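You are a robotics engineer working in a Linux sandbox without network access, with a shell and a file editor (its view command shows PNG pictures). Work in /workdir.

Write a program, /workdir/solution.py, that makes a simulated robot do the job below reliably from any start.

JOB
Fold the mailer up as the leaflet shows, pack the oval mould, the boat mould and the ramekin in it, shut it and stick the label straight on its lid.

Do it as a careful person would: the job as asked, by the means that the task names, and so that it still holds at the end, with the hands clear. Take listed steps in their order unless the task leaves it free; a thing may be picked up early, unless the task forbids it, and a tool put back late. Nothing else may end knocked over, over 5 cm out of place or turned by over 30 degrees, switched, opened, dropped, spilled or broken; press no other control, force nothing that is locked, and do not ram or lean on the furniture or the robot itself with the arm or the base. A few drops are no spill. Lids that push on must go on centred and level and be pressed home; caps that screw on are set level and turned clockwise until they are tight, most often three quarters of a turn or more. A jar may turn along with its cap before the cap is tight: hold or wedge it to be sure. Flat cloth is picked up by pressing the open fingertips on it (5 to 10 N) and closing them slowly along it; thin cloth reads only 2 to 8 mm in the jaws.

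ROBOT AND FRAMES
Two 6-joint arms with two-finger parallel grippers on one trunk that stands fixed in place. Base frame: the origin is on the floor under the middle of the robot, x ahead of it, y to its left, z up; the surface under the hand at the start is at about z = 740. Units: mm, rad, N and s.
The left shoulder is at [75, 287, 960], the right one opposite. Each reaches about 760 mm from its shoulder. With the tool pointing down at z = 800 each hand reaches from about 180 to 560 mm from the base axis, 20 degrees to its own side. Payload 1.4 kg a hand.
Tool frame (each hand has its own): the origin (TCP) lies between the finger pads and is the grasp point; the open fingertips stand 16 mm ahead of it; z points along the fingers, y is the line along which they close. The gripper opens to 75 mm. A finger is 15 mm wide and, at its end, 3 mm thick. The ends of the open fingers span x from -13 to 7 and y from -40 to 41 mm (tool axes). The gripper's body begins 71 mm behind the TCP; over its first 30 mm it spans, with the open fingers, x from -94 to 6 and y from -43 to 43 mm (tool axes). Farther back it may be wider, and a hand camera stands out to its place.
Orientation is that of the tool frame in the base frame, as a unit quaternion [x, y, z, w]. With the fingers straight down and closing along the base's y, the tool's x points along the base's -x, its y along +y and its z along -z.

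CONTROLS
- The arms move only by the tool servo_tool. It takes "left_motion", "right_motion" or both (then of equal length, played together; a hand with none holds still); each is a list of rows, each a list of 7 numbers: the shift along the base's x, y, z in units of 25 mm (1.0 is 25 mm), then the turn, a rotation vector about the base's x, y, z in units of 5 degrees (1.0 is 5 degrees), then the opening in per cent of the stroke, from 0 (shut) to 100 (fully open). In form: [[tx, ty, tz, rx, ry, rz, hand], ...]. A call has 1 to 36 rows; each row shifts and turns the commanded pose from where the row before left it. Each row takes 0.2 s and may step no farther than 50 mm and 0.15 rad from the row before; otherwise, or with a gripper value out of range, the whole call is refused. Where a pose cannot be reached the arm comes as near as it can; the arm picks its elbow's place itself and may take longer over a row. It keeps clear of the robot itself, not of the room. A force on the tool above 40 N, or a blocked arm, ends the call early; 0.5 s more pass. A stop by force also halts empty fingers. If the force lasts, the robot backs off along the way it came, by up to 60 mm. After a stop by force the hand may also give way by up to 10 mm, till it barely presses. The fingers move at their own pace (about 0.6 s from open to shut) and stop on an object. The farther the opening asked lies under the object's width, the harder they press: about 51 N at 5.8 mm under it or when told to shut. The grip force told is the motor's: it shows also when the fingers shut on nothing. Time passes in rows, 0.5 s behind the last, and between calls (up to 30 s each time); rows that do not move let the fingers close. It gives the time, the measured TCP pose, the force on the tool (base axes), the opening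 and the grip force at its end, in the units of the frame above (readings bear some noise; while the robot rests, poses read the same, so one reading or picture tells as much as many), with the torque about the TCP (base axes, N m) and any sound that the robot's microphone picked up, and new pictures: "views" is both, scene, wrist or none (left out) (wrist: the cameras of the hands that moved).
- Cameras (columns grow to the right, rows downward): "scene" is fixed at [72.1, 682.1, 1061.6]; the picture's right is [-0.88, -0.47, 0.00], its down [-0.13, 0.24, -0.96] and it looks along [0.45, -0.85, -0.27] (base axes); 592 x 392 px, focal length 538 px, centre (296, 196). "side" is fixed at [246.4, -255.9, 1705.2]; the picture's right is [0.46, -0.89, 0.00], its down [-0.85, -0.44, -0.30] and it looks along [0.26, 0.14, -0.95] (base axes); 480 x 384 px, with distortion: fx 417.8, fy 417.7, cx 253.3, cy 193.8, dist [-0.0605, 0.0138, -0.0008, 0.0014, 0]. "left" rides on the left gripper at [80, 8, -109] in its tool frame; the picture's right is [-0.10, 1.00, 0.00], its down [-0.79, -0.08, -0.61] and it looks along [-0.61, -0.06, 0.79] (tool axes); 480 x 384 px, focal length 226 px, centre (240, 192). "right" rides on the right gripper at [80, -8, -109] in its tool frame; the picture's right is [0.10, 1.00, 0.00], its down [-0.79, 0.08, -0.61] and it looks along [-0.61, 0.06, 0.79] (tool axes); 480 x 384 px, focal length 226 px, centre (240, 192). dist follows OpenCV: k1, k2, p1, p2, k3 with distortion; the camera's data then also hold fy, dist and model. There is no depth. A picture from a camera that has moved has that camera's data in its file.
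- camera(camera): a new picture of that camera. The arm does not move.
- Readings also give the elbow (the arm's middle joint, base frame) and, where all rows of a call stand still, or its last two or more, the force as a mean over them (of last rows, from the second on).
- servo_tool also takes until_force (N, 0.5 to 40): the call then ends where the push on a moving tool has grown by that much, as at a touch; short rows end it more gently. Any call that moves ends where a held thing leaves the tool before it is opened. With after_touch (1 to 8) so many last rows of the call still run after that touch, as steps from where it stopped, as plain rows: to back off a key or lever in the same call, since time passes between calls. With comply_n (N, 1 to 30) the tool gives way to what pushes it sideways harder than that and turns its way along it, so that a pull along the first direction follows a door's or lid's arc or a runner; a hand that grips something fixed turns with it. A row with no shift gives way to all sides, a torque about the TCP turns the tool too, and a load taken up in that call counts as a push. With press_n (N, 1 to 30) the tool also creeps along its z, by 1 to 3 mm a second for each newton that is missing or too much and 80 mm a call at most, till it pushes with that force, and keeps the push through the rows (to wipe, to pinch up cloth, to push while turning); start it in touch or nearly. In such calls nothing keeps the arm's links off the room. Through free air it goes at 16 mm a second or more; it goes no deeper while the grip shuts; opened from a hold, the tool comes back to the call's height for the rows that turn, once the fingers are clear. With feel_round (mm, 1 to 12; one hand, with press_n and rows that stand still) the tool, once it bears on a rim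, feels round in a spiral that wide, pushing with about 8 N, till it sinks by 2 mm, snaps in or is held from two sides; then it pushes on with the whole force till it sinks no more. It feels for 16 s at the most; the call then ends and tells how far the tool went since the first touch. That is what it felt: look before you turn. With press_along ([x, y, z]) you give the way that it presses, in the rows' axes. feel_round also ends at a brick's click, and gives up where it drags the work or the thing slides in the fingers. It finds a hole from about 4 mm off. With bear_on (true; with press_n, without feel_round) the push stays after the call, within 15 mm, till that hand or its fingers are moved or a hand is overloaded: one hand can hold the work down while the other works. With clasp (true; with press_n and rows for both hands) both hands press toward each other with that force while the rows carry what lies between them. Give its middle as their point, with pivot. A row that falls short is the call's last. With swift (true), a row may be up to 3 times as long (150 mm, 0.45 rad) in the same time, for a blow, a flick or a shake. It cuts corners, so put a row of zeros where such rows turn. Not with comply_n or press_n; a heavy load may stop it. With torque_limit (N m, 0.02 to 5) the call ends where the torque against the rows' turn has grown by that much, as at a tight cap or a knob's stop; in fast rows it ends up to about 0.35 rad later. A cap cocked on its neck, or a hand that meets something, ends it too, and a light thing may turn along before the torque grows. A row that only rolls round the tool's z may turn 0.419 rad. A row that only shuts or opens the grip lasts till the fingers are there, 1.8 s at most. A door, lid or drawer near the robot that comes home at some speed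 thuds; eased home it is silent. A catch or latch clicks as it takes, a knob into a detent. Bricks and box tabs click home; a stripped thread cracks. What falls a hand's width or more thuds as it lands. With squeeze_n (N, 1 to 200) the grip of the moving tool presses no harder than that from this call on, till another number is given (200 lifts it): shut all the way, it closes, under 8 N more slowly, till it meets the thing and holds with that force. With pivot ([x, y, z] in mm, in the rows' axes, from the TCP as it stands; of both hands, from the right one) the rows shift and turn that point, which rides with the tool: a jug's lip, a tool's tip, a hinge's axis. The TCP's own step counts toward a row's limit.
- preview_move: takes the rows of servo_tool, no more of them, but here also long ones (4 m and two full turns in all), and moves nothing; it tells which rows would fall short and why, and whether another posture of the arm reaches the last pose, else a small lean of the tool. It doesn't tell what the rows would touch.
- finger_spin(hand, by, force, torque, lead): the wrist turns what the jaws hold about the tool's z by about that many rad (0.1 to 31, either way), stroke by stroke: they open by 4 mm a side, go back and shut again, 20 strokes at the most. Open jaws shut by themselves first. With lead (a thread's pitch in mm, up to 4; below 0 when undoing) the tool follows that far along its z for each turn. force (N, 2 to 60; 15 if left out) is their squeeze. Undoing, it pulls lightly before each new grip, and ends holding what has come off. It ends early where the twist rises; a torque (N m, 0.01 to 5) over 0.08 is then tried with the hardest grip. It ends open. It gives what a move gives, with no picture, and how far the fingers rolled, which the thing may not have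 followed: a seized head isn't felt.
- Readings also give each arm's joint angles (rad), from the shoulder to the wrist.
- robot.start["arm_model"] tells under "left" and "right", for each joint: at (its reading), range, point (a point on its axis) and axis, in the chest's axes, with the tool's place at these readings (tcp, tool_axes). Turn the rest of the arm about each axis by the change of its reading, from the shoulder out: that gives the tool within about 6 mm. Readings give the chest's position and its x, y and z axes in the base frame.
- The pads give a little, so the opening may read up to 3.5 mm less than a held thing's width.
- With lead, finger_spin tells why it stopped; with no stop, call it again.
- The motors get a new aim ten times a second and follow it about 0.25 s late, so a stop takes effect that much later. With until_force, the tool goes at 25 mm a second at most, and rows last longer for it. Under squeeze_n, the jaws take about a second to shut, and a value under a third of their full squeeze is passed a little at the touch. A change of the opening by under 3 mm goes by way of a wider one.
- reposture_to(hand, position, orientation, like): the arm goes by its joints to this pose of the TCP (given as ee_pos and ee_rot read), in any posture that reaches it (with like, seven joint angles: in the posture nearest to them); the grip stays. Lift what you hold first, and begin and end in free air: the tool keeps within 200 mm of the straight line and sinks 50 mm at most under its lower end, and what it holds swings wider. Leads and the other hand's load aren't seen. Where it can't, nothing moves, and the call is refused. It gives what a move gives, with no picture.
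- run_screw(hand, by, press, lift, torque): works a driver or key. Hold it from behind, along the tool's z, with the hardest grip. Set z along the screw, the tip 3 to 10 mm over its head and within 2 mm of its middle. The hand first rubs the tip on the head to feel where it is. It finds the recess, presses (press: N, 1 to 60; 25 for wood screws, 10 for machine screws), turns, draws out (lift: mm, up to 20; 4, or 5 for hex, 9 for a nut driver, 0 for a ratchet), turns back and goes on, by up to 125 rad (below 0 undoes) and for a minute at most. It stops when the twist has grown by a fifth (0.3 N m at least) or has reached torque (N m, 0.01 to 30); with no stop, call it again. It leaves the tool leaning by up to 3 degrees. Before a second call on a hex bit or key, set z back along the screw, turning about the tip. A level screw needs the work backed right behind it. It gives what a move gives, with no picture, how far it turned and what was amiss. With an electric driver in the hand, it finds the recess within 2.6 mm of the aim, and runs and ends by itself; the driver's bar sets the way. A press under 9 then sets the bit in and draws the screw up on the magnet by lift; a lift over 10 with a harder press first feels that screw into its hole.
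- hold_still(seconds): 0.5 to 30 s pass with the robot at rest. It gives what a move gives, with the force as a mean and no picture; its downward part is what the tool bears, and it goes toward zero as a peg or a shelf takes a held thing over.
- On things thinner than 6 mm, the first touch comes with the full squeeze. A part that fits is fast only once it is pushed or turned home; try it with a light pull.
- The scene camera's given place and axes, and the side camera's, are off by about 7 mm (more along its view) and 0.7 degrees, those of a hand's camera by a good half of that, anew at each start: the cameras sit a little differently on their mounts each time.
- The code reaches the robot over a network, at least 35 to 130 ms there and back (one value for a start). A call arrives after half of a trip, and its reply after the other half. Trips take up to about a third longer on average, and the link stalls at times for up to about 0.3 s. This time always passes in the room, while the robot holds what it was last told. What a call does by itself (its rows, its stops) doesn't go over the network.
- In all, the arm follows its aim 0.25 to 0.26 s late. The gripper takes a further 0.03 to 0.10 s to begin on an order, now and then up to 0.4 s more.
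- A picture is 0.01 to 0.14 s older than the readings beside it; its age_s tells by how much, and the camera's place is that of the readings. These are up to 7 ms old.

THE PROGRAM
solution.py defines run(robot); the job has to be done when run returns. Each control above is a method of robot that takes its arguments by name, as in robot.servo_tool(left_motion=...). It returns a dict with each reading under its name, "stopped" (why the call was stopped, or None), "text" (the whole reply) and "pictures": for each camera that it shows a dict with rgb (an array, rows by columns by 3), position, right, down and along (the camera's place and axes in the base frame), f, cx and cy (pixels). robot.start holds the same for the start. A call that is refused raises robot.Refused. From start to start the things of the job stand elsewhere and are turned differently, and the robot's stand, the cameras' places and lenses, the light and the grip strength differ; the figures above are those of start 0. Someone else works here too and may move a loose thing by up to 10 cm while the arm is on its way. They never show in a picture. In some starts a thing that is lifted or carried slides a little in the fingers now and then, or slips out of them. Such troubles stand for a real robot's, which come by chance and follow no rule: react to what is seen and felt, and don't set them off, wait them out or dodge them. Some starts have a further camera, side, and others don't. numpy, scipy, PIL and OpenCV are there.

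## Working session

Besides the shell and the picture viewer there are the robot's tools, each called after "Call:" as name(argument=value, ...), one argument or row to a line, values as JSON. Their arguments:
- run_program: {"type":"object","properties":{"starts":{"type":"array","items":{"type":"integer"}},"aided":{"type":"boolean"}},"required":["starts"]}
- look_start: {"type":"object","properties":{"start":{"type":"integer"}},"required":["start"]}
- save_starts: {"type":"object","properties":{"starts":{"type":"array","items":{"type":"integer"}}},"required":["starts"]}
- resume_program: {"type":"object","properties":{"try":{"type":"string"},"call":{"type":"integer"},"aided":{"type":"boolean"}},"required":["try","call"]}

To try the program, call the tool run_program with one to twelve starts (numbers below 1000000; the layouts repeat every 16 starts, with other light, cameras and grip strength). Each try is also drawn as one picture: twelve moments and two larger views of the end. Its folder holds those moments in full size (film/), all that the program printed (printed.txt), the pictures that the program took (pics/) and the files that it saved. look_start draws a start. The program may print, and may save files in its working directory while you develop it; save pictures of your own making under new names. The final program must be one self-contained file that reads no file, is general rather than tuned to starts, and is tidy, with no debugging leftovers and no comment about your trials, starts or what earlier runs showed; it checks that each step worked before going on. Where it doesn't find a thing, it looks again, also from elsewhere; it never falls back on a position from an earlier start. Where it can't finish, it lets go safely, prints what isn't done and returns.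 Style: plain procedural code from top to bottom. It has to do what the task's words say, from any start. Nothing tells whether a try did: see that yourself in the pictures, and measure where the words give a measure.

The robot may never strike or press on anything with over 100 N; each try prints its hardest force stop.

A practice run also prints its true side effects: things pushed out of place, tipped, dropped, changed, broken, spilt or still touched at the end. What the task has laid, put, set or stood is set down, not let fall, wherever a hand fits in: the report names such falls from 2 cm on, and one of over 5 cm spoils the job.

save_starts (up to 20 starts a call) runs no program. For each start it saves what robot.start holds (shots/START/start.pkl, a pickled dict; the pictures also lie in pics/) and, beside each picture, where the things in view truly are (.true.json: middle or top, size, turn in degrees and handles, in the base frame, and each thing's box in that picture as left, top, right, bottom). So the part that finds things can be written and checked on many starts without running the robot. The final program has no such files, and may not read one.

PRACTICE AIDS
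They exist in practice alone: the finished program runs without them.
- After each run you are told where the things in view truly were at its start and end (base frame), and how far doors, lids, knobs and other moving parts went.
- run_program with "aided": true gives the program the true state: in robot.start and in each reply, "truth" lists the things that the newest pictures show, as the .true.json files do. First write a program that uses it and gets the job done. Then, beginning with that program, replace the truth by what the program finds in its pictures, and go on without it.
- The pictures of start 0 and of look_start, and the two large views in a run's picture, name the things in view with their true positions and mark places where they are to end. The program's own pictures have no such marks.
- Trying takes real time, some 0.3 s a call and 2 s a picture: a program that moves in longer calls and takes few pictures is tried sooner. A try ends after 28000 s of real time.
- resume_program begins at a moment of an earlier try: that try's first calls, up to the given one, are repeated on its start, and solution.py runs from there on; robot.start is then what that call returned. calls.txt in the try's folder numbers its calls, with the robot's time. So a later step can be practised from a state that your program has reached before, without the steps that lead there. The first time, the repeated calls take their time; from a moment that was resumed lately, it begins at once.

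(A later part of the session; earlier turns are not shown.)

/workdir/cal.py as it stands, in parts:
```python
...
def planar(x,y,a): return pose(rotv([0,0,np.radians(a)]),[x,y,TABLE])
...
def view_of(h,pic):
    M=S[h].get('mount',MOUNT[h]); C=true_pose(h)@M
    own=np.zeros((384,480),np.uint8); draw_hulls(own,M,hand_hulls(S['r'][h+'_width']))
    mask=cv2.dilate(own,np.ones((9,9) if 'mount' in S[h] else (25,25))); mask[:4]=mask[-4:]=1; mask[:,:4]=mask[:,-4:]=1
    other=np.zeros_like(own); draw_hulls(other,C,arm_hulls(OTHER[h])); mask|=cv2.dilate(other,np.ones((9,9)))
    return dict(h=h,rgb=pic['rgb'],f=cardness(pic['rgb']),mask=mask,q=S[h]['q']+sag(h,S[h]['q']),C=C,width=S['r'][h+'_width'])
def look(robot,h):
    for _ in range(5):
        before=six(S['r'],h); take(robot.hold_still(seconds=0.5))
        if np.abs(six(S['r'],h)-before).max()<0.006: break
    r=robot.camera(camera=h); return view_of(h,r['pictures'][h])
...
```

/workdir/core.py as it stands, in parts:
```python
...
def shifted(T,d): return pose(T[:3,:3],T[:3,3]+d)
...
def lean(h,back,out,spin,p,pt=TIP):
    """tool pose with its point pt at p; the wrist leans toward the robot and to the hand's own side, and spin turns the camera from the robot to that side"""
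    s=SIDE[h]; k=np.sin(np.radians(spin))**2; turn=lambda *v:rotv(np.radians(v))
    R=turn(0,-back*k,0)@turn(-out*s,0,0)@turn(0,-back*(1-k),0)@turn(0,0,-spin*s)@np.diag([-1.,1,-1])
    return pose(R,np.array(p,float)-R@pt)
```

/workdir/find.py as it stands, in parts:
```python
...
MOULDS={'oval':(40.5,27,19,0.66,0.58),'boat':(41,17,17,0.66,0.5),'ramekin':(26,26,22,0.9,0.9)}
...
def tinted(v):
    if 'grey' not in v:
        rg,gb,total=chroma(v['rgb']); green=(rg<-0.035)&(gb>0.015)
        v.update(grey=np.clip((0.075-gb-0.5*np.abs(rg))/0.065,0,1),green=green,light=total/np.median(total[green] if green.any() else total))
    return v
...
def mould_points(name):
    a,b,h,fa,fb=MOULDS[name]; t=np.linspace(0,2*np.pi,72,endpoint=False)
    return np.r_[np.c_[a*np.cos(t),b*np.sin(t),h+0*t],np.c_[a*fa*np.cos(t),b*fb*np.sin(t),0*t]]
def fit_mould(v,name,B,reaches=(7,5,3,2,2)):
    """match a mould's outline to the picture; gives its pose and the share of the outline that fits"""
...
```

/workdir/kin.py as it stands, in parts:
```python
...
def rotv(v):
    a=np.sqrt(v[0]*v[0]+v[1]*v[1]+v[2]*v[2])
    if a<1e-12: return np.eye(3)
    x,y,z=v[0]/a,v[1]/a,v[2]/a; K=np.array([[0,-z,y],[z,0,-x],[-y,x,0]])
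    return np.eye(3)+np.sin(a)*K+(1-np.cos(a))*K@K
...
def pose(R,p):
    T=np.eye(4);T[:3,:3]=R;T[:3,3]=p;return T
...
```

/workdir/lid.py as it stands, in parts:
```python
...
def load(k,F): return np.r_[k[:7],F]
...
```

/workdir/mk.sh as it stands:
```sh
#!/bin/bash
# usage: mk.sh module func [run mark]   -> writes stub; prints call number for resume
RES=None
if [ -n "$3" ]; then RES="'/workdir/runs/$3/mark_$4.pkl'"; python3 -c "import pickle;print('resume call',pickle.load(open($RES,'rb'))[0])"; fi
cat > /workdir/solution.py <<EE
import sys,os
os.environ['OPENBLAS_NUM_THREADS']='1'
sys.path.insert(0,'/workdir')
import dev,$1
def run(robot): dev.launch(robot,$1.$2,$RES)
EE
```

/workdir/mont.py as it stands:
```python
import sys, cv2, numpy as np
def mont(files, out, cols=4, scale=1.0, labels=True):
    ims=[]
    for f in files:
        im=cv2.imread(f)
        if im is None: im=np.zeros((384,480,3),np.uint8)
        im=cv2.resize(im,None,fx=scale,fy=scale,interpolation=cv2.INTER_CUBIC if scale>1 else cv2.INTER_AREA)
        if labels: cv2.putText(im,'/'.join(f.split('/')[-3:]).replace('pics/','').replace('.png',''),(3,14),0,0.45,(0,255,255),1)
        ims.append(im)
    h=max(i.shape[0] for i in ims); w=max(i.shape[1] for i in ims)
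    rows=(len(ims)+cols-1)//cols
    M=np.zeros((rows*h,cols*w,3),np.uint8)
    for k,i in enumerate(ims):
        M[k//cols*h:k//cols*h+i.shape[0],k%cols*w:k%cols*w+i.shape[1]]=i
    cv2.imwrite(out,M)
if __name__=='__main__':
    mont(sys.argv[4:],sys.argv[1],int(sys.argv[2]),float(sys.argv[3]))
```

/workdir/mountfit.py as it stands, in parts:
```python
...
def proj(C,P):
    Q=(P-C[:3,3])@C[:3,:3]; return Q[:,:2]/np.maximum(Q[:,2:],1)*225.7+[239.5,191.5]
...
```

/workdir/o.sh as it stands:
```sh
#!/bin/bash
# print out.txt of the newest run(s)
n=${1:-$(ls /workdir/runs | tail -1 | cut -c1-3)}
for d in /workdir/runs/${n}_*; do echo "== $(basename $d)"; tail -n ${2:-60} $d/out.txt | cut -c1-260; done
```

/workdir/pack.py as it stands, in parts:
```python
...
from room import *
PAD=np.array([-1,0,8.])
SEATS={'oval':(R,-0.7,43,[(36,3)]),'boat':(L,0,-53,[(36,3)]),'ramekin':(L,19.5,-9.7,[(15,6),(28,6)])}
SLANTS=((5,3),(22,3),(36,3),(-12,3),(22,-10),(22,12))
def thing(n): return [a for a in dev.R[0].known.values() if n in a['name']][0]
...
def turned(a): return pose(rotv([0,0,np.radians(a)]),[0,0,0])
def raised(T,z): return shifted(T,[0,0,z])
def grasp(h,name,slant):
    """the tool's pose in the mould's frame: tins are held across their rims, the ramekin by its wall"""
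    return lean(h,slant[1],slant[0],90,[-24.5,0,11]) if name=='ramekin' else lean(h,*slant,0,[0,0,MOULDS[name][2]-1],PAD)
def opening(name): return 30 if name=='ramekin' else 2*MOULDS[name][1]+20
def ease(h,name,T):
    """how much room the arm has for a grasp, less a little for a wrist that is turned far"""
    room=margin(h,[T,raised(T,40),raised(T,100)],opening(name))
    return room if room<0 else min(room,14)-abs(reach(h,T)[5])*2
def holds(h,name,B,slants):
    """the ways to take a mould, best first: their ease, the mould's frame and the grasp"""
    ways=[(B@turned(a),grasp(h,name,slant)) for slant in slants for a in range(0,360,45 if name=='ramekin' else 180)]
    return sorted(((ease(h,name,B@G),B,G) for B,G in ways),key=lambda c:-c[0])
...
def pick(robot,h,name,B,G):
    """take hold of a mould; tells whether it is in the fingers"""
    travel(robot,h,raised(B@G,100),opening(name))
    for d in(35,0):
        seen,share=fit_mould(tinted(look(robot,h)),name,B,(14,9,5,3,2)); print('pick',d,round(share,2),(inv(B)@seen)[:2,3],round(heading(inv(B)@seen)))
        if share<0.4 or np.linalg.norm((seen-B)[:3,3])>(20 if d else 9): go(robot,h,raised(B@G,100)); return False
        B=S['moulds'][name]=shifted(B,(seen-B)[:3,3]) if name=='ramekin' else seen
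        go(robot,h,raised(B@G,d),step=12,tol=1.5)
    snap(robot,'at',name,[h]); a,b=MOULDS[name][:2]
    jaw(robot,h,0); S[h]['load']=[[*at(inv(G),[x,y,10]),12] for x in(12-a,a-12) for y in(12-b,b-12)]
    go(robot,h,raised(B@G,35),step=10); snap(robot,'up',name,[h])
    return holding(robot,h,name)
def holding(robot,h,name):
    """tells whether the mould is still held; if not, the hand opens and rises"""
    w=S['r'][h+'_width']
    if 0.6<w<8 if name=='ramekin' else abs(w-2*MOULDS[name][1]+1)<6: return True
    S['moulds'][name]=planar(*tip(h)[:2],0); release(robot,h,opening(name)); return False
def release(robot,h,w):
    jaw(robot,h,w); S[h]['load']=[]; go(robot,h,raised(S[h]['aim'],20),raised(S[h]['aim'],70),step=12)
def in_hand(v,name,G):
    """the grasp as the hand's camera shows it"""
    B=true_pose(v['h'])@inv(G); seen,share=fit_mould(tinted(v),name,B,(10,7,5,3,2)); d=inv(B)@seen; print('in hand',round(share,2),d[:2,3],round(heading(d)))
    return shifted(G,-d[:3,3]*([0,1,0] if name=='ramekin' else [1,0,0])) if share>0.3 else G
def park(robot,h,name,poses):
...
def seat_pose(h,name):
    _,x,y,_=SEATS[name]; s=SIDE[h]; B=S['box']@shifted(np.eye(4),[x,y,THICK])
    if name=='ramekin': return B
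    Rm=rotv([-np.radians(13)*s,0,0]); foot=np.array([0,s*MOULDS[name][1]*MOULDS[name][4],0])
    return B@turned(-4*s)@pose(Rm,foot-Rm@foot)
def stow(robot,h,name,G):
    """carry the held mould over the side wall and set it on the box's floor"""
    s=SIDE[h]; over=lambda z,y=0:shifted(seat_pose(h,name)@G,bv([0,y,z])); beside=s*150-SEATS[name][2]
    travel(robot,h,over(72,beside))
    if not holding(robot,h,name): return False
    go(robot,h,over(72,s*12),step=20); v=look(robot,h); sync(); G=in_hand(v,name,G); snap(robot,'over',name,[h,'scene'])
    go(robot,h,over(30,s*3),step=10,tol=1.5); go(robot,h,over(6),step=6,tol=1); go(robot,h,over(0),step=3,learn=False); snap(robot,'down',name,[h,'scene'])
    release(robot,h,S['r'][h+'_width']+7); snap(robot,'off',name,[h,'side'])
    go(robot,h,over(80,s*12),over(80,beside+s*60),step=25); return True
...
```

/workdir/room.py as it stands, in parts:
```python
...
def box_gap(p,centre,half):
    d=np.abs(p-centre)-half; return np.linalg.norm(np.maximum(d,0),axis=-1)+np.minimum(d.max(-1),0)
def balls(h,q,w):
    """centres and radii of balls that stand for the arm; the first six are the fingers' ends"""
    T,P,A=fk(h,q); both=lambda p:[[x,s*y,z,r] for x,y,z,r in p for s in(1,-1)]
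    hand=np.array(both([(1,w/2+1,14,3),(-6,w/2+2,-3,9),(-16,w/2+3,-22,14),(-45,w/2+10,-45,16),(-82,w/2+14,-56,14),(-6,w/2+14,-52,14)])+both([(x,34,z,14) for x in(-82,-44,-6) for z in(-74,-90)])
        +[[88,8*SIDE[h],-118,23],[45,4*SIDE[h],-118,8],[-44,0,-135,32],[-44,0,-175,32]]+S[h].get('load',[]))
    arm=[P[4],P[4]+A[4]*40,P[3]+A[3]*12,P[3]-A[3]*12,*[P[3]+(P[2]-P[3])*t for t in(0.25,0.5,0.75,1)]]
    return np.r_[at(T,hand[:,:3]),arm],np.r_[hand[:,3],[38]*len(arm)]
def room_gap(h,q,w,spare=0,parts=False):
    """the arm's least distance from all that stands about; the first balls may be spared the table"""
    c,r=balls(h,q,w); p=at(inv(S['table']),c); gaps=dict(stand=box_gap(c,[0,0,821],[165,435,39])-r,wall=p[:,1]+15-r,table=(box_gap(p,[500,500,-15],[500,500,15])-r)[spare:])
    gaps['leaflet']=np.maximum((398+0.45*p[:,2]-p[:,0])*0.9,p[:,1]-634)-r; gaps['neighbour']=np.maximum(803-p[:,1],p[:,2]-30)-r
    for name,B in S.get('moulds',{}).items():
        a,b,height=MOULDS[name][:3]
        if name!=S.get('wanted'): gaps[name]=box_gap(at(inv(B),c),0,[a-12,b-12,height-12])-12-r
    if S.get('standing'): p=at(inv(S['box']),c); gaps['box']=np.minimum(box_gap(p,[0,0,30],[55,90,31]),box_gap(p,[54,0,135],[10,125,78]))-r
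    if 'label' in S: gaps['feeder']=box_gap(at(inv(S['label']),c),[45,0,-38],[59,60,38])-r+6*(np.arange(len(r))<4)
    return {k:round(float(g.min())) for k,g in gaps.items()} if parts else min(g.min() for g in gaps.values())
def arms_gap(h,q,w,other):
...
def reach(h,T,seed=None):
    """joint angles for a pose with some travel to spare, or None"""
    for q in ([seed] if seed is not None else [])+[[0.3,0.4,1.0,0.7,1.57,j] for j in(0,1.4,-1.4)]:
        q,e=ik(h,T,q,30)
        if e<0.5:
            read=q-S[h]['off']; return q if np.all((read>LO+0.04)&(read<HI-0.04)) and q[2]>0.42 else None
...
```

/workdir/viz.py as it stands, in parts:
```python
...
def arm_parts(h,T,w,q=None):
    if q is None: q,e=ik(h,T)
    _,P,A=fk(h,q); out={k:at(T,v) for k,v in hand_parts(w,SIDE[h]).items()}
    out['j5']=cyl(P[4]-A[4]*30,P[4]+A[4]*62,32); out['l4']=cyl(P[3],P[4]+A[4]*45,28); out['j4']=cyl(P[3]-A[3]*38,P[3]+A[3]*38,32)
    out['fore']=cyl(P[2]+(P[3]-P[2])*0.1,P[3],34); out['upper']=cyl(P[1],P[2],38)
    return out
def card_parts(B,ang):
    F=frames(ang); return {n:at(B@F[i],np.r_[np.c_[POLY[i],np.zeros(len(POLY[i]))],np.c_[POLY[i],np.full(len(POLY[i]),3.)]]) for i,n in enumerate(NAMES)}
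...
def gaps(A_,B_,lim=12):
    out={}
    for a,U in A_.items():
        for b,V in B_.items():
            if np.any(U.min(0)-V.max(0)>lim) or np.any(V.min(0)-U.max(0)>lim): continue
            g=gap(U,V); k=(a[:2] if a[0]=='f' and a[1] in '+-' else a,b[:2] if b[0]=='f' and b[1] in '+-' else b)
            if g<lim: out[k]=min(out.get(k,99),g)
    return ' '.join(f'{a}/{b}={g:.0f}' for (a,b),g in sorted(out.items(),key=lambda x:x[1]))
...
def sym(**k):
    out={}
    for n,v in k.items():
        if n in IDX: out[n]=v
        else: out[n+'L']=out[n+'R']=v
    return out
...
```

```bash
cd /workdir; ./o.sh "" 100 | cut -c1-170; d=$(ls -d runs/* | tail -1); ls $d/s*.png | wc -l
```

```text
== 085_start11
159 swing left [0, 0, 0] 2 [12, 66]
160 MARK ready
160 swing right [-110, 0, 60] 5 [31, 35]
164 spy 0.8896402181930952
164 seen [ 445.9 -377.6  740. ] [450.0, -374.0, 749.0] ease -87.53264618944473
164 park [ 442. -344.] -29.999999999999996
164 swing right [0, 60, 0] 3 [35, -5]
167 pick 35 0.91 [-3.5  3. ] 2
172 pick 0 0.77 [-1.5 -0.5] 1
175 oval at [  35.3 -393.5    9. ] yaw 62 tilt 0 [740.0, 759.0] box [401.  18.] 2.0 lid=-1.2 front~90.8 74.9
177 STOP stopped in row 5 (right hand): the held thing left the tool; the comma
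178 oval up [  53.7 -411.1    9. ] yaw 49 tilt 0 [740.0, 759.0] box [401.  18.] 2.0 lid=-1.2 front~90.8 0.1
180 swing right [0, 0, 0] 11 [-2, 43]
183 spy 0.1124453117321498
183 swing right [0, 0, 0] 5 [43, 20]
186 spy 0
186 swing right [0, 0, 0] 9 [20, 36]
189 spy 0.19569846455704254
189 swing right [0, 0, 0] 6 [36, 22]
192 spy 0.21363927492193474
192 Traceback (most recent call last):
  File "/workdir/dev.py", line 20, in launch
    try: fn(robot)
         ~~^^^^^^^
  File "/workdir/pack.py", line 110, in run
    for name in SEATS: pack_one(robot,name)
                       ~~~~~~~~^^^^^^^^^^^^
  File "/workdir/pack.py", line 101, in pack_one
    score,B,G=holds(h,name,spy(robot,h,name),SEATS[name][3])[0]; print('seen',at(inv(S['G']),B[:3,3]),thing(name)['centre'],'ease',score)
                           ~~~^^^^^^^^^^^^^^
  File "/workdir/pack.py", line 52, in spy
    raise RuntimeError(name+' not found')
RuntimeError: oval not found

192 MARK end
192 END real 51 cpu 6 sim None
2
```

```bash
cd /workdir; d=$(ls -d runs/* | tail -1); ls $d/pics | tail -22 | tr '\n' ' '; python3 mont.py pics/o.png 3 0.9 $(ls $d/pics/*right.png | tail -9 | head -6)
```

```text
196_side.json 196_side.png 201_side.json 201_side.png 208_right.json 208_right.png 211_right.json 211_right.png 216_right.json 216_right.png 219_right.json 219_right.png 223_right.json 223_right.png 228_right.json 228_right.png 231_right.json 231_right.png 234_right.json 234_right.png 238_right.json 238_right.png 
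```

View /workdir/pics/o.png

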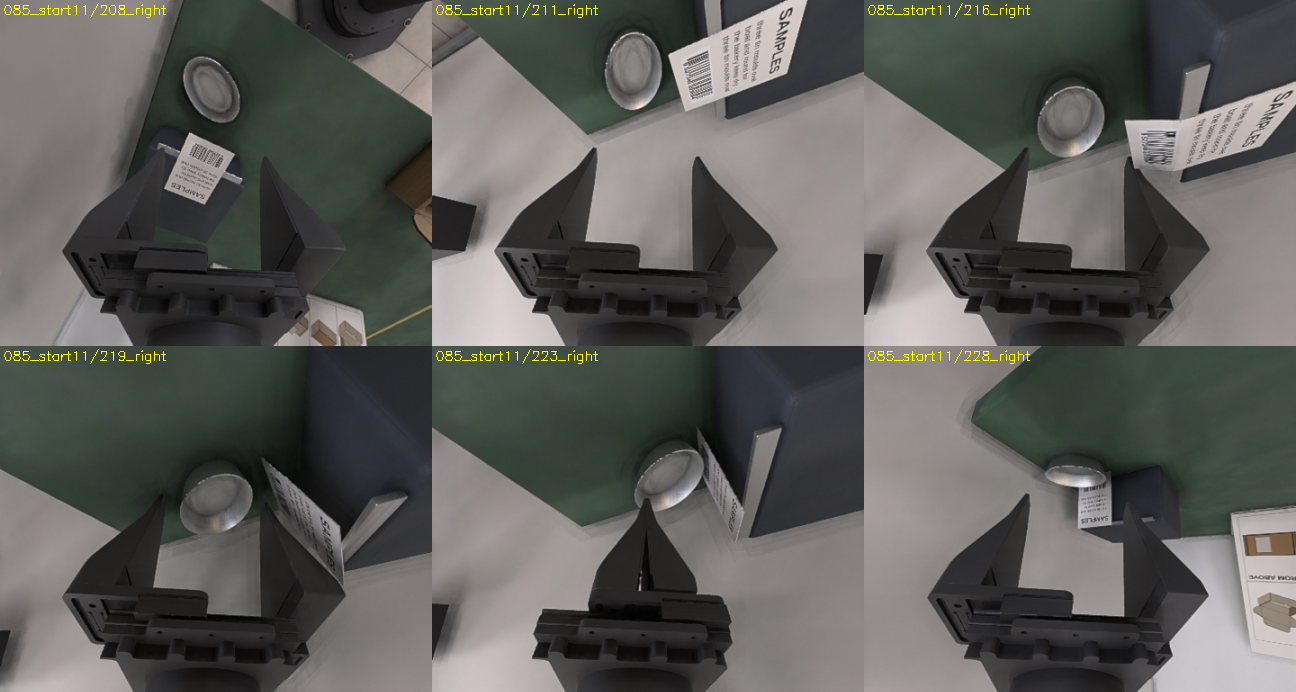

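```bash
cd /workdir; cat > t1.py <<'E'
from viz import *
from room import *
S['right']=dict(off=np.zeros(6)); S['left']=dict(off=np.zeros(6))
B=planar(405,0,0); ang=sym(front=89,back=89,lid=3,outer=90,top=92,inner=87,fear=89,bear=89); C=card_parts(B,ang); C={k:v for k,v in C.items() if k[:4] not in('fear','bear','oute')}
for name,h,x,y in(('oval','right',0,43),('boat','left',0,-53)):
  a,b,ht,fa,fb=MOULDS[name]; s=SIDE[h]; z=ht/2; r=b*(1+fb)/2
  for back,out in((28,25),(32,25),(35,25),(38,25),(35,20),(35,30)):
    G=lean(h,back,out,0,[0,s*r,z]); M=B@pose(np.eye(3),[x,y,3]); out_=[]
    for dz in(0,30,68):
        T=shifted(M@G,[0,0,dz]); q=reach(h,T); p=arm_parts(h,T,14,q); out_.append(gaps(p,C,14)+('' if q is not None else ' NO'))
    print(name,back,out,*out_,sep=' | ')
for o in (15,28):
  T=B@lean('left',6,o,90,[-5,-9.7,14]); print(gaps(arm_parts('left',T,12),C,20),reach('left',T))
E
python3 t1.py
```

```text
oval | 28 | 25 | f+/lid=-3 f-/lid=-3 body/lid=1 f-/base=3 body/front=5 body/wingR=8 f+/base=8 f-/front=10 body/flap=11 | f+/lid=-4 f-/lid=-4 body/lid=-0 body/flap=-0 f+/flap=5 body/wingR=7 | f+/flap=-5 f-/flap=-5 body/flap=-2 f-/lid=1 body/lid=3 f+/lid=8
oval | 32 | 25 | body/front=-1 f+/lid=1 f-/lid=1 f-/base=3 f-/front=5 body/lid=6 f+/base=8 f+/front=11 body/wingR=12 | f-/lid=3 f+/lid=3 body/lid=6 body/flap=7 f+/flap=7 body/wingR=12 | f-/flap=1 f+/flap=2 body/flap=3 f-/lid=9 body/lid=10
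oval | 35 | 25 | body/front=-6 f-/front=1 f-/base=3 f+/front=7 f+/lid=7 f-/lid=8 f+/base=8 body/lid=12 | f+/lid=8 f-/lid=9 f+/flap=11 body/lid=12 body/flap=13 | f+/flap=6 f-/flap=7 body/flap=10
oval | 38 | 25 | body/front=-12 f-/front=0 f-/base=3 f+/front=4 f+/base=8 |  | f+/flap=12 f-/flap=13
oval | 35 | 20 | body/front=-2 f-/front=1 f-/base=4 f+/lid=7 f+/base=7 f-/lid=8 f+/front=8 body/lid=12 | f-/lid=8 f+/lid=8 f+/flap=9 body/flap=12 body/lid=12 | f+/flap=5 f-/flap=7 body/flap=9
oval | 35 | 30 | body/front=-10 f-/front=1 f-/base=2 f+/front=6 f+/lid=8 f-/lid=8 f+/base=9 body/lid=13 | f+/lid=9 f-/lid=9 body/lid=12 body/front=13 f+/flap=13 body/flap=13 | f+/flap=6 f-/flap=8 f-/lid=11 body/flap=11 body/lid=14
boat | 28 | 25 | f-/lid=-3 f+/lid=-2 body/lid=1 f+/base=2 body/front=4 f-/base=8 f+/front=9 body/flap=12 | f-/lid=-4 f+/lid=-4 body/lid=-0 body/flap=-0 f-/flap=6 | f-/flap=-5 f+/flap=-5 body/flap=-2 f+/lid=-1 body/lid=2 f-/lid=7
boat | 32 | 25 | body/front=-3 f-/lid=0 f+/lid=1 f+/base=2 f+/front=4 body/lid=4 f-/base=7 f-/front=12 | f+/lid=2 f-/lid=2 body/lid=5 body/flap=7 f-/flap=7 | body/flap=2 f-/flap=2 f+/flap=2 f+/lid=7 body/lid=9
boat | 35 | 25 | body/front=-8 f+/base=2 f+/front=3 f-/base=7 f-/lid=7 f+/lid=7 f-/front=8 body/lid=11 | f+/lid=8 f-/lid=8 f-/flap=11 body/lid=12 body/flap=13 | f-/flap=5 f+/flap=6 body/flap=9 f+/lid=13
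boat | 38 | 25 | body/front=-14 f+/front=0 f+/base=2 f-/front=4 f-/base=7 | f+/front=13 | f-/flap=11 f+/flap=13
boat | 35 | 20 | body/front=-4 f+/base=3 f+/front=4 f-/base=6 f+/lid=7 f-/lid=7 f-/front=9 body/lid=11 | f+/lid=8 f-/lid=8 f-/flap=11 body/flap=12 body/lid=12 | f+/flap=6 f-/flap=6 body/flap=9
boat | 35 | 30 | body/front=-13 f+/base=1 f+/front=3 f-/front=6 f-/lid=7 f-/base=7 f+/lid=8 body/lid=12 | f+/lid=8 f-/lid=8 body/front=11 body/lid=12 f-/flap=13 body/flap=13 f+/front=14 | f-/flap=5 f+/flap=7 f+/lid=9 body/flap=10 body/lid=14
j5/flap=5 f-/base=6 f+/base=7 f-/front=13 body/lid=15 body/wingR=18 l4/flap=18 [ 0.76242449  0.79903954  1.56183984  0.52438098  1.4530917  -0.80698489]
j5/flap=2 f-/base=5 f+/base=6 f-/front=12 body/lid=14 body/front=16 l4/flap=20 [ 0.68803769  0.70175529  1.78775556  0.25384595  1.26185012 -0.84606743]
```

```bash
cd /workdir; cat > t1.py <<'E'
from viz import *
from room import *
S['right']=dict(off=np.zeros(6)); S['left']=dict(off=np.zeros(6))
B=planar(405,0,0); ang=sym(front=89,back=89,lid=1,outer=90,top=92,inner=87,fear=89,bear=89); C=card_parts(B,ang); C={k:v for k,v in C.items() if k[:4] not in('fear','bear','oute','base')}
for name,h,x,y in(('oval','right',0,43),('boat','left',0,-53)):
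  a,b,ht,fa,fb=MOULDS[name]; s=SIDE[h]; z=ht/2; r=b*(1+fb)/2
  for back,roll in((33,12),(36,12),(33,18),(36,18),(36,24)):
    G=lean(h,back,27,0,[0,s*r,z]); Rm=rotv([np.radians(roll)*s,0,0]); c=np.array([0,-s*b*fb,0]); M=B@pose(np.eye(3),[x,y,3])@pose(Rm,c-Rm@c); out_=[]
    for dz in(0,30,68):
        T=shifted(M@G,[0,0,dz]); q=reach(h,T); p=arm_parts(h,T,12,q); out_.append(' '.join(gaps(p,C,12).split()[:4])+('' if q is not None else ' NO'))
    print(name,back,roll,np.abs(at(M,mould_points(name))[:,1]).max().round(),*out_,sep=' | ')
E
python3 t1.py
```

```text
oval | 33 | 12 | 74.0 | f+/lid=6 f-/lid=6 body/front=10 f-/front=11 | f+/lid=6 f+/flap=6 f-/lid=8 f-/flap=9 | f+/flap=6 f-/flap=6
oval | 36 | 12 | 74.0 | body/front=6 f-/front=7 |  | 
oval | 33 | 18 | 75.0 | f-/lid=6 f+/lid=7 | f-/lid=5 f-/flap=5 f+/flap=7 f+/lid=7 | f-/flap=6 f+/flap=7
oval | 36 | 18 | 75.0 | f-/front=12 |  | 
oval | 36 | 24 | 77.0 |  |  | 
boat | 33 | 12 | 73.0 | body/front=5 f+/lid=5 f-/lid=6 f+/front=7 | f+/lid=8 f-/lid=8 f-/flap=9 f+/flap=11 | f+/flap=6 f-/flap=7
boat | 36 | 12 | 73.0 | body/front=1 f+/front=2 f-/front=11 |  | 
boat | 33 | 18 | 75.0 | f+/lid=6 f-/lid=7 f+/front=11 | f-/lid=7 f+/lid=8 f-/flap=8 f+/flap=9 | f+/flap=7 f-/flap=8
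boat | 36 | 18 | 75.0 | f+/front=7 body/front=10 |  | 
boat | 36 | 24 | 76.0 | f-/innerR=11 f-/topR=12 f+/front=12 |  | 
```

```bash
cd /workdir; python3 - <<'E'
s=open('/workdir/pack.py').read()
a=s.index('def grasp'); b=s.index('def ease')
s=s[:a]+'''def grasp(h,name,slant):
    """the tool's pose in the frame of a mould whose wall it pinches"""
    _,b,height,_,foot=MOULDS[name]; back,side=slant
    return lean(h,6,back,90,[-24.5,0,11]) if name=='ramekin' else lean(h,back,side*27,0,[0,side*SIDE[h]*b*(1+foot)/2,height/2])
def opening(name): return 22
'''+s[b:]
s=s.replace("[T,raised(T,40),raised(T,100)]","[raised(T,z) for z in(0,25,55,90)]").replace("raised(B@G,100)","raised(B@G,90)")
s=s.replace("[(36,3)]","[(36,1)]").replace("[(15,6),(28,6)]","[(15,1),(25,1)]").replace("SLANTS=((5,3),(22,3),(36,3),(-12,3),(22,-10),(22,12))","SLANTS=[(back,side) for back in(5,22,36,-12) for side in(1,-1)]").replace("PAD=np.array([-1,0,8.])\n","")
s=s.replace("for slant in slants for a in range","for slant in slants if name!='ramekin' or slant[1]>0 for a in range")
s=s.replace("Rm=rotv([-np.radians(13)*s,0,0]); foot=np.array([0,s*MOULDS[name][1]*MOULDS[name][4],0])\n    return B@turned(-4*s)@pose","Rm=rotv([np.radians(20)*s,0,0]); foot=np.array([0,-s*MOULDS[name][1]*MOULDS[name][4],0])\n    return B@pose")
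s=s.replace("if 0.6<w<8 if name=='ramekin' else abs(w-2*MOULDS[name][1]+1)<6: return True","in_hand(look(robot,h),name,S['G_'])\n    if not S['r']['stopped']: return True")
s=s.replace("    jaw(robot,h,0); S[h]['load']","    S['G_']=G; jaw(robot,h,0); S[h]['load']")
s=s.replace("return shifted(G,-d[:3,3]*([0,1,0] if name=='ramekin' else [1,0,0])) if share>0.3 else G","return G if share<0.3 else shifted(G,-d[:3,3]) if name=='ramekin' else inv(d)@G")
s=s.replace("release(robot,h,S['r'][h+'_width']+7)","release(robot,h,16)")
open('/workdir/pack.py','w').write(s)
s=open('/workdir/room.py').read()
s=s.replace("""    if 'label' in S: gaps['feeder']=box_gap(at(inv(S['label']),c),[45,0,-38],[59,60,38])-r+6*(np.arange(len(r))<4)
""","""    if 'label' in S: p=at(inv(S['label']),c); gaps['feeder']=np.minimum(box_gap(p,[45,0,-38],[59,60,38]),box_gap(p,0,[41,29,3]))-r
""")
s=s.replace("(-16,w/2+3,-22,14),(-45,w/2+10,-45,16)","(-6,w/2+5,-22,12),(-24,w/2+3,-22,11),(-45,w/2+10,-45,16)")
open('/workdir/room.py','w').write(s)
E
python3 t3.py; ./mk.sh pack run 065_start11 sideL
```

```text
0 258 ramekin gap -11 pick 13 -> [526. 184.] g 23 | boat gap -9 pick 12 -> [334. 268.] g 23 | oval gap 81 | o 14 | b 11 | r 10 5
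3 243 ramekin gap -32 pick 13 -> [526. 160.] g 24 | boat gap -47 pick 14 -> [610. 136.] g 31 | oval gap 191 | o -0 stage 13 | b -2 stage 12 | r 14 10
4 307 ramekin gap -40 pick 14 -> [502. 196.] g 29 | boat gap -4 pick 12 -> [370. 256.] g 12 | oval gap 50 | o 14 | b 11 | r 13 6
6 249 ramekin gap -15 pick 13 -> [514. 136.] g 22 | boat gap 23 | oval gap 186 | o -39 stage 13 | b -10 stage 14 | r 10 13
8 202 ramekin gap -52 pick 14 -> [418. 220.] g 24 | boat gap 25 | oval gap 69 | o -58 stage 13 | b 12 | r 14 5
9 295 ramekin gap 8 pick 14 -> [490. 172.] g 19 | boat gap -50 pick 13 -> [586. 160.] g 44 | oval gap 32 | o 12 | b -15 stage 10 | r 13 8
12 297 ramekin gap 59 | boat gap -50 pick 14 -> [382. 268.] g 21 | oval gap -10 pick 14 -> [ 418. -308.] g 68 | o 13 | b 14 | r 14 4
15 190 ramekin gap 24 | boat gap -50 pick 12 -> [502. 220.] g 22 | oval gap 52 | o 6 | b -2 stage 12 | r 13 5
resume call 152
```

Call:
resume_program(
  try="065_start11",
  call=152,
  aided=true,
)

```text
start 11: the program ran to its end; ended at 521 s after 179 calls; force stops 0; side effects: none; picture: runs/086_start11/film.png
truly, at the start (base frame, mm): mailer middle [427.0, -25.0, 741.0], turned -90.0 degrees; oval mould middle [450.0, -374.0, 749.0], turned -26.0 degrees; mailer inside top [431.0, -25.0, 743.0], turned -90.0 degrees; boat mould middle [470.0, 304.0, 748.0], turned 167.0 degrees; ramekin middle [577.0, 300.0, 751.0], turned 129.0 degrees; label middle [524.0, -355.0, 815.0], turned -90.0 degrees; mailer right front ear middle [348.0, -132.0, 741.0], turned to -0.0 degrees (shut 90.0, open 0.0); mailer left front ear middle [348.0, 83.0, 741.0], turned to -0.0 degrees (shut 90.0, open 0.0); mailer right wall top middle [427.0, -174.0, 741.0], turned to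 -0.0 degrees (shut 90.0, open 0.0); mailer right outer wall middle [427.0, -142.0, 741.0], turned to -0.0 degrees (shut 90.0, open 0.0); mailer right inner wall middle [427.0, -206.0, 741.0], turned to -0.0 degrees (shut 90.0, open 0.0); mailer left wall top middle [427.0, 125.0, 741.0], turned to -0.0 degrees (shut 90.0, open 0.0); mailer left outer wall middle [427.0, 93.0, 741.0], turned to -0.0 degrees (shut 90.0, open 0.0); mailer left inner wall middle [427.0, 157.0, 741.0], turned to -0.0 degrees (shut 90.0, open 0.0); mailer front wall middle [347.0, -24.0, 741.0], turned to -0.0 degrees (shut 90.0, open 0.0); mailer right back ear middle [506.0, -132.0, 741.0], turned to 0.0 degrees (shut 90.0, open 0.0)
truly, at the end (base frame, mm): mailer middle [401.0, 18.0, 741.0], turned -88.0 degrees; oval mould middle [450.0, -356.0, 749.0], turned 2.0 degrees; mailer inside top [405.0, 18.0, 743.0], turned -88.0 degrees; boat mould middle [408.0, -37.0, 751.0], turned 97.0 degrees; ramekin middle [423.0, 8.0, 754.0], turned 31.0 degrees; label middle [524.0, -355.0, 815.0], turned -90.0 degrees; mailer left lid wing middle [458.0, 117.0, 849.0], turned to -1.4 degrees (shut 90.0, open 0.0); mailer left wall top middle [398.0, 103.0, 799.0], turned to 94.8 degrees (shut 90.0, open 0.0); mailer right lid wing middle [463.0, -79.0, 849.0], turned to -1.3 degrees (shut 90.0, open 0.0); mailer left outer wall middle [398.0, 106.0, 771.0], turned to 89.5 degrees (shut 90.0, open 0.0); mailer right wall top middle [403.0, -67.0, 799.0], turned to 94.5 degrees (shut 90.0, open 0.0); mailer right outer wall middle [403.0, -71.0, 771.0], turned to 89.5 degrees (shut 90.0, open 0.0); mailer right front ear middle [374.0, -68.0, 769.0], turned to 89.4 degrees (shut 90.0, open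 0.0); mailer right inner wall middle [403.0, -64.0, 771.0], turned to 84.7 degrees (shut 90.0, open 0.0); mailer right back ear middle [434.0, -67.0, 771.0], turned to 89.4 degrees (shut 90.0, open 0.0); plain silver cup middle [418.0, 400.0, 753.0], turned -128.0 degrees
truly, parts that move: mailer right front ear turns from 90 (shut) to 0 (open) degrees: -0 at the start, -0 to 89.4 on the way, 89.4 at the end; mailer left front ear turns from 90 (shut) to 0 (open) degrees: -0 at the start, -0 to 89.4 on the way, 89.4 at the end; mailer right wall top turns from 90 (shut) to 0 (open) degrees: -0 at the start, -0 to 94.6 on the way, 94.5 at the end; mailer right outer wall turns from 90 (shut) to 0 (open) degrees: -0 at the start, -0 to 89.5 on the way, 89.5 at the end; mailer right inner wall turns from 90 (shut) to 0 (open) degrees: -0 at the start, -0 to 84.7 on the way, 84.7 at the end; mailer left wall top turns from 90 (shut) to 0 (open) degrees: -0 at the start, -0 to 94.8 on the way, 94.8 at the end; mailer left outer wall turns from 90 (shut) to 0 (open) degrees: -0 at the start, -0 to 89.5 on the way, 89.5 at the end; mailer left inner wall turns from 90 (shut) to 0 (open) degrees: -0 at the start, -0 to 84.5 on the way, 84.5 at the end
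```

```bash
cd /workdir; ./o.sh "" 100 | cut -c1-150; d=$(ls -d runs/* | tail -1); ls $d/s*.png | wc -l
```

```text
== 086_start11
159 swing left [0, 0, 0] 2 [12, 66]
160 MARK ready
160 swing right [-110, 0, 60] 5 [31, 35]
163 spy 0.8967190136458214
163 seen [ 445.9 -376.9  740. ] [450.0, -374.0, 749.0] ease -1000.0
163 park [ 442. -368.] -90.0
163 swing right [0, 0, 0] 6 [36, 29]
166 pick 35 0.95 [-3.7  4. ] 1
173 pick 0 0.48 [3.4 0.1] -7
173 UNREACH right 24 [ 428. -369.  763.]
174 UNREACH right 24 [ 428. -369.  763.]
175 UNREACH right 24 [ 428. -369.  763.]
176 UNREACH right 24 [ 428. -369.  763.]
177 UNREACH right 24 [ 428. -369.  763.]
179 oval at [  35.3 -393.5    9. ] yaw 62 tilt 0 [740.0, 759.0] box [401.  18.] 2.0 lid=-1.2 front~90.8 21.4
180 UNREACH right 24 [ 428. -369.  798.]
182 oval up [  26.5 -387.2   47. ] yaw 63 tilt 11 [772.0, 802.0] box [401.  18.] 2.0 lid=-1.2 front~90.8 3.2
184 in hand 0.0 [-9.4 13.7] 2
184 swing right [0, 0, 0] 3 [-24, -9]
187 in hand 0.14 [ 1.9 -3.2] -6
194 oval parked [  27.  -372.2    9. ] yaw -88 tilt 0 [740.0, 759.0] box [401.  18.] 2.0 lid=-1.2 front~90.8 22.3
194 swing right [0, 0, 0] 1 [19, 24]
197 spy 0.9617627957812916
197 seen [ 439.6 -353.   740. ] [441.0, -353.0, 749.0] ease 11.01000380462634
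197 swing right [0, 0, 0] 23 [42, 42]
200 pick 35 0.75 [2.1 2. ] -2
205 pick 0 0.62 [-0.6  0.2] 2
211 oval at [  40.9 -374.7   11. ] yaw -88 tilt 5 [739.0, 763.0] box [401.  18.] 2.0 lid=-1.2 front~90.8 21.2
214 oval up [  35.9 -375.5    9. ] yaw -90 tilt 0 [740.0, 759.0] box [401.  18.] 2.0 lid=-1.2 front~90.8 0.3
216 in hand 0.27 [-24.5  -3.5] -17
216 swing right [-50, 0, 0] 3 [-11, 2]
219 in hand 0.0 [0. 0.] 0
222 in hand 0.0 [0. 0.] 0
224 oval over [  35.9 -375.5    9. ] yaw -90 tilt 0 [740.0, 759.0] box [401.  18.] 2.0 lid=-1.2 front=90.8 0.3
237 oval down [  35.9 -375.5    9. ] yaw -90 tilt 0 [740.0, 759.0] box [401.  18.] 2.0 lid=-1.2 front=90.8 0.3
241 oval off [  35.9 -375.5    9. ] yaw -90 tilt 0 [740.0, 759.0] box [401.  18.] 2.0 lid=-1.2 front=90.8 16.3
242 MARK oval
242 swing left [0, 0, 0] 29 [49, 90]
245 spy 0.7468602155961522
245 seen [467.9 305.9 740. ] [470.0, 304.0, 748.0] ease 11.117124144725036
245 swing left [0, 0, 0] 18 [90, 33]
248 pick 35 0.68 [-4.7  1.7] -1
254 pick 0 0.81 [-1.2 -0.4] -1
256 boat at [ 78.9 283.4   8. ] yaw 75 tilt 0 [740.0, 757.0] box [401.  18.] 2.0 lid~-1.2 front~90.8 21.9
259 boat up [ 79.9 282.4  51. ] yaw 68 tilt 14 [776.0, 805.0] box [401.  18.] 2.0 lid~-1.2 front~90.8 2.0
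261 in hand 0.3 [3.2 1.3] -6
261 swing left [0, 0, 0] 3 [24, 7]
264 in hand 0.49 [ 2.3 -0.6] -12
267 in hand 0.42 [ 2.7 -0.4] -10
269 boat over [  2.4 -45.1  89. ] yaw -5 tilt 8 [817.0, 842.0] box [401.  18.] 2.0 lid=-1.2 front=90.8 2.0
278 boat down [  4.  -56.2  18. ] yaw 5 tilt 10 [743.0, 773.0] box [401.  18.] 2.0 lid=-1.2 front=90.8 2.0
282 boat off [  5.1 -55.2  11. ] yaw 5 tilt 0 [743.0, 760.0] box [401.  18.] 2.0 lid=-1.2 front=90.8 15.8
283 MARK boat
283 swing left [0, 0, 0] 27 [47, 84]
286 spy 0.8936806552148665
286 seen [573.2 301.6 740. ] [577.0, 300.0, 751.0] ease 13.520570619047021
286 swing left [0, 0, 0] 58 [84, 74]
289 pick 35 0.77 [-1.4  1.5] 12
296 pick 0 0.69 [0.3 1.4] 5
302 ramekin at [184.7 274.7  11. ] yaw 37 tilt 0 [740.0, 762.0] box [401.  18.] 2.0 lid=-1.2 front~90.8 21.9
305 ramekin up [185.7 273.7  51. ] yaw 40 tilt 3 [778.0, 804.0] box [401.  18.] 2.0 lid=-1.2 front~90.8 3.5
307 in hand 0.52 [-3.2  5.7] 23
307 swing left [-110, 60, 0] 3 [30, 0]
310 in hand 0.56 [-3.1  6. ] 33
313 in hand 0.45 [-3.8  5.6] 9
315 ramekin over [19.1  3.3 80. ] yaw -61 tilt 3 [807.0, 833.0] box [401.  18.] 2.0 lid=-1.2 front=90.8 3.5
326 ramekin down [ 22.6 -12.8  15. ] yaw -60 tilt 4 [742.0, 769.0] box [401.  18.] 2.0 lid~-1.2 front=90.8 3.5
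330 ramekin off [ 21.6 -10.8  14. ] yaw -61 tilt 0 [743.0, 765.0] box [401.  18.] 2.0 lid=-1.2 front=90.8 15.7
331 MARK ramekin
331 MARK end
331 END real 182 cpu 13 sim 521.3
18
```

```bash
cd /workdir; d=runs/086_start11; python3 mont.py pics/o.png 4 0.66 $d/s*oval_at.png $d/s*oval_up.png $d/s*boat_at.png $d/s*boat_up.png $d/s*ramekin_at.png $d/s*ramekin_up.png; python3 mont.py pics/o2.png 2 0.66 $d/s*boat_down.png $d/s*ramekin_off.png
```

```text
(no output)
```

View /workdir/pics/o.png

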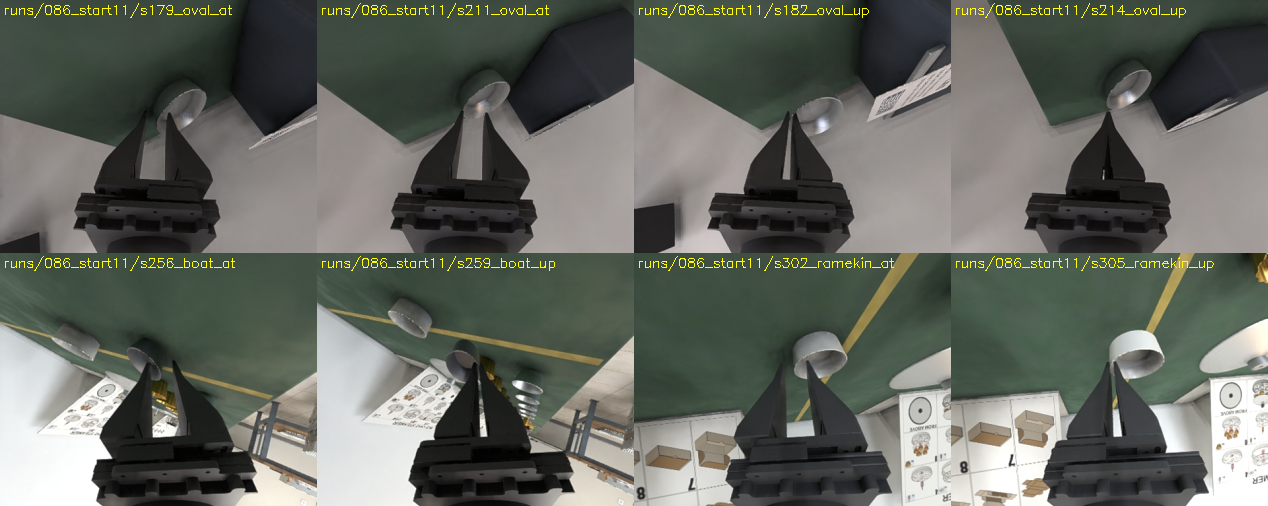

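View /workdir/pics/o2.png

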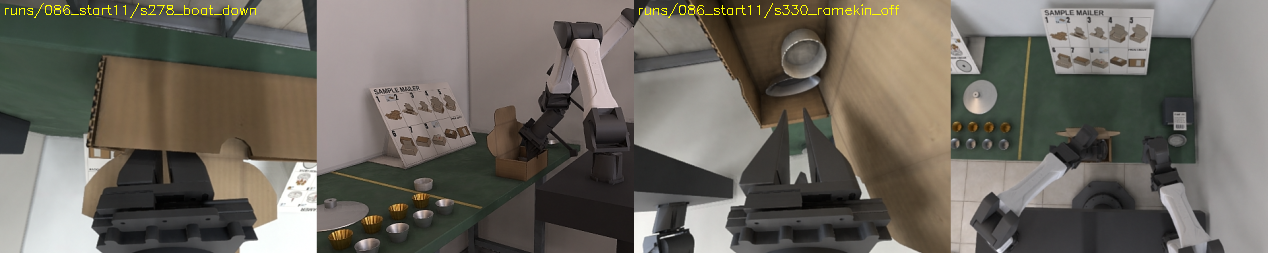

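```bash
cd /workdir; cat > t4.py <<'E'
from pack import *
import pickle,devlog
n,s=pickle.load(open('runs/086_start11/mark_end.pkl','rb')); S.update(s); log=devlog.load('runs/086_start11'); data={n:[] for n in MOULDS}
for e in log:
    h=e['kw'].get('camera')
    if h not in HANDS: continue
    r=e['r']; S['r']=prev=[x['r'] for x in log if x['n']<e['n'] and 'left_width' in x['r']][-1]
    for k in HANDS: S[k]['q']=six(prev,k)
    v=tinted(view_of(h,r['pictures'][h]))
    for a in r.get('truth') or []:
        for n in MOULDS:
            if n in a['name'] and a['tilt']==0 and a['foot_top_z'][0]==740:
                B=S['G']@planar(*a['centre'][:2],a['yaw']+90); d=np.linalg.norm(B[:3,3]-v['C'][:3,3]); u=proj(v['C'],B[:3,3])
                if d<330 and 40<u[0]<440 and 30<u[1]<185: data[n].append((v,B,e['n']))
for n in MOULDS:
    a,b,h,fa,fb=MOULDS[n]; print(n,[e for _,_,e in data[n]])
    for da,db in((14,11),(10,8),(8,6),(6,5),(4,4),(2,2)):
        MOULDS[n]=(a,b,h,1-da/a,1-db/b); f=[fit_mould(v,n,B) for v,B,_ in data[n]]
        print(' ',da,db,np.round([x[1] for x in f],2),np.round(np.mean([x[1] for x in f]),3),np.round(np.std([x[0][:2,3]-B[:2,3] for x,(_,B,_) in zip(f,data[n])],0),1))
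E
python3 t4.py
```

```text
oval [163, 166, 173, 179, 194, 197, 200, 205, 214, 216]
  14 11 [0.9 0.9 0.5 0.5 0.9 1.  0.8 0.6 0.5 0.5] 0.712 [1.9 3.2]
  10 8 [0.9 0.8 0.5 0.5 0.8 0.8 0.7 0.6 0.6 0.5] 0.657 [1.8 2.4]
  8 6 [0.9 0.7 0.5 0.4 0.8 0.7 0.7 0.6 0.5 0.5] 0.621 [2.  1.9]
  6 5 [0.9 0.7 0.4 0.4 0.7 0.6 0.7 0.5 0.4 0.4] 0.571 [2.  1.7]
  4 4 [0.9 0.7 0.3 0.3 0.6 0.4 0.6 0.5 0.3 0.3] 0.496 [2.2 1.5]
  2 2 [0.9 0.6 0.2 0.2 0.6 0.3 0.5 0.4 0.3 0.3] 0.437 [2.2 1.7]
boat [245, 248, 254, 256]
  14 11 [0.7 0.7 0.8 0.7] 0.722 [0.8 2.3]
  10 8 [0.7 0.7 0.7 0.5] 0.651 [0.8 2.3]
  8 6 [0.8 0.6 0.7 0.4] 0.62 [0.5 1.9]
  6 5 [0.8 0.6 0.6 0.3] 0.589 [0.8 1.8]
  4 4 [0.6 0.6 0.6 0.3] 0.514 [1.8 2.4]
  2 2 [0.4 0.5 0.5 0.2] 0.416 [2.4 2.9]
ramekin [248, 254, 256, 259, 261, 286, 289, 296, 302]
  14 11 [0.7 0.7 0.5 0.7 0.7 0.6 0.5 0.5 0.2] 0.571 [3.6 2.9]
  10 8 [0.6 0.6 0.6 0.6 0.6 0.6 0.6 0.4 0.4] 0.538 [2.9 2.4]
  8 6 [0.5 0.7 0.6 0.7 0.6 0.6 0.5 0.6 0.4] 0.56 [2. 2.]
  6 5 [0.6 0.8 0.6 0.8 0.7 0.6 0.6 0.7 0.6] 0.653 [1.4 1.8]
  4 4 [0.8 0.9 0.7 0.9 0.8 0.8 0.7 0.8 0.3] 0.724 [1.5 1.5]
  2 2 [0.9 0.9 0.7 0.9 0.9 0.9 0.8 0.7 0.4] 0.8 [1.1 1. ]
```

```bash
cd /workdir; sed -i '/^for n in MOULDS:$/,$d' t4.py; cat >> t4.py <<'E'
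ims=[]
for n,ks in (('oval',(166,173,200,205)),('boat',(248,254))):
    for v,B,k in data[n]:
        if k not in ks: continue
        c=proj(v['C'],at(B,[0,0,9])); z=4; o=np.int32(c)-[50,45]; im=cv2.resize(np.ascontiguousarray(np.pad(v['rgb'],((50,50),(50,50),(0,0)))[o[1]+50:o[1]+140,o[0]+50:o[0]+150,::-1]),None,fx=z,fy=z,interpolation=cv2.INTER_CUBIC); im=cv2.convertScaleAbs(im,alpha=1.4)
        Bf,sh=fit_mould(v,n,B)
        for p in (proj(v['C'],at(Bf,mould_points(n)))[::2]-o+0.5)*z: cv2.circle(im,tuple(np.int32(p)),1,(0,0,255),-1)
        ims.append(im)
cv2.imwrite('pics/o.png',np.vstack([np.hstack(ims[:3]),np.hstack(ims[3:6])]))
E
python3 t4.py
```

```text
(no output)
```

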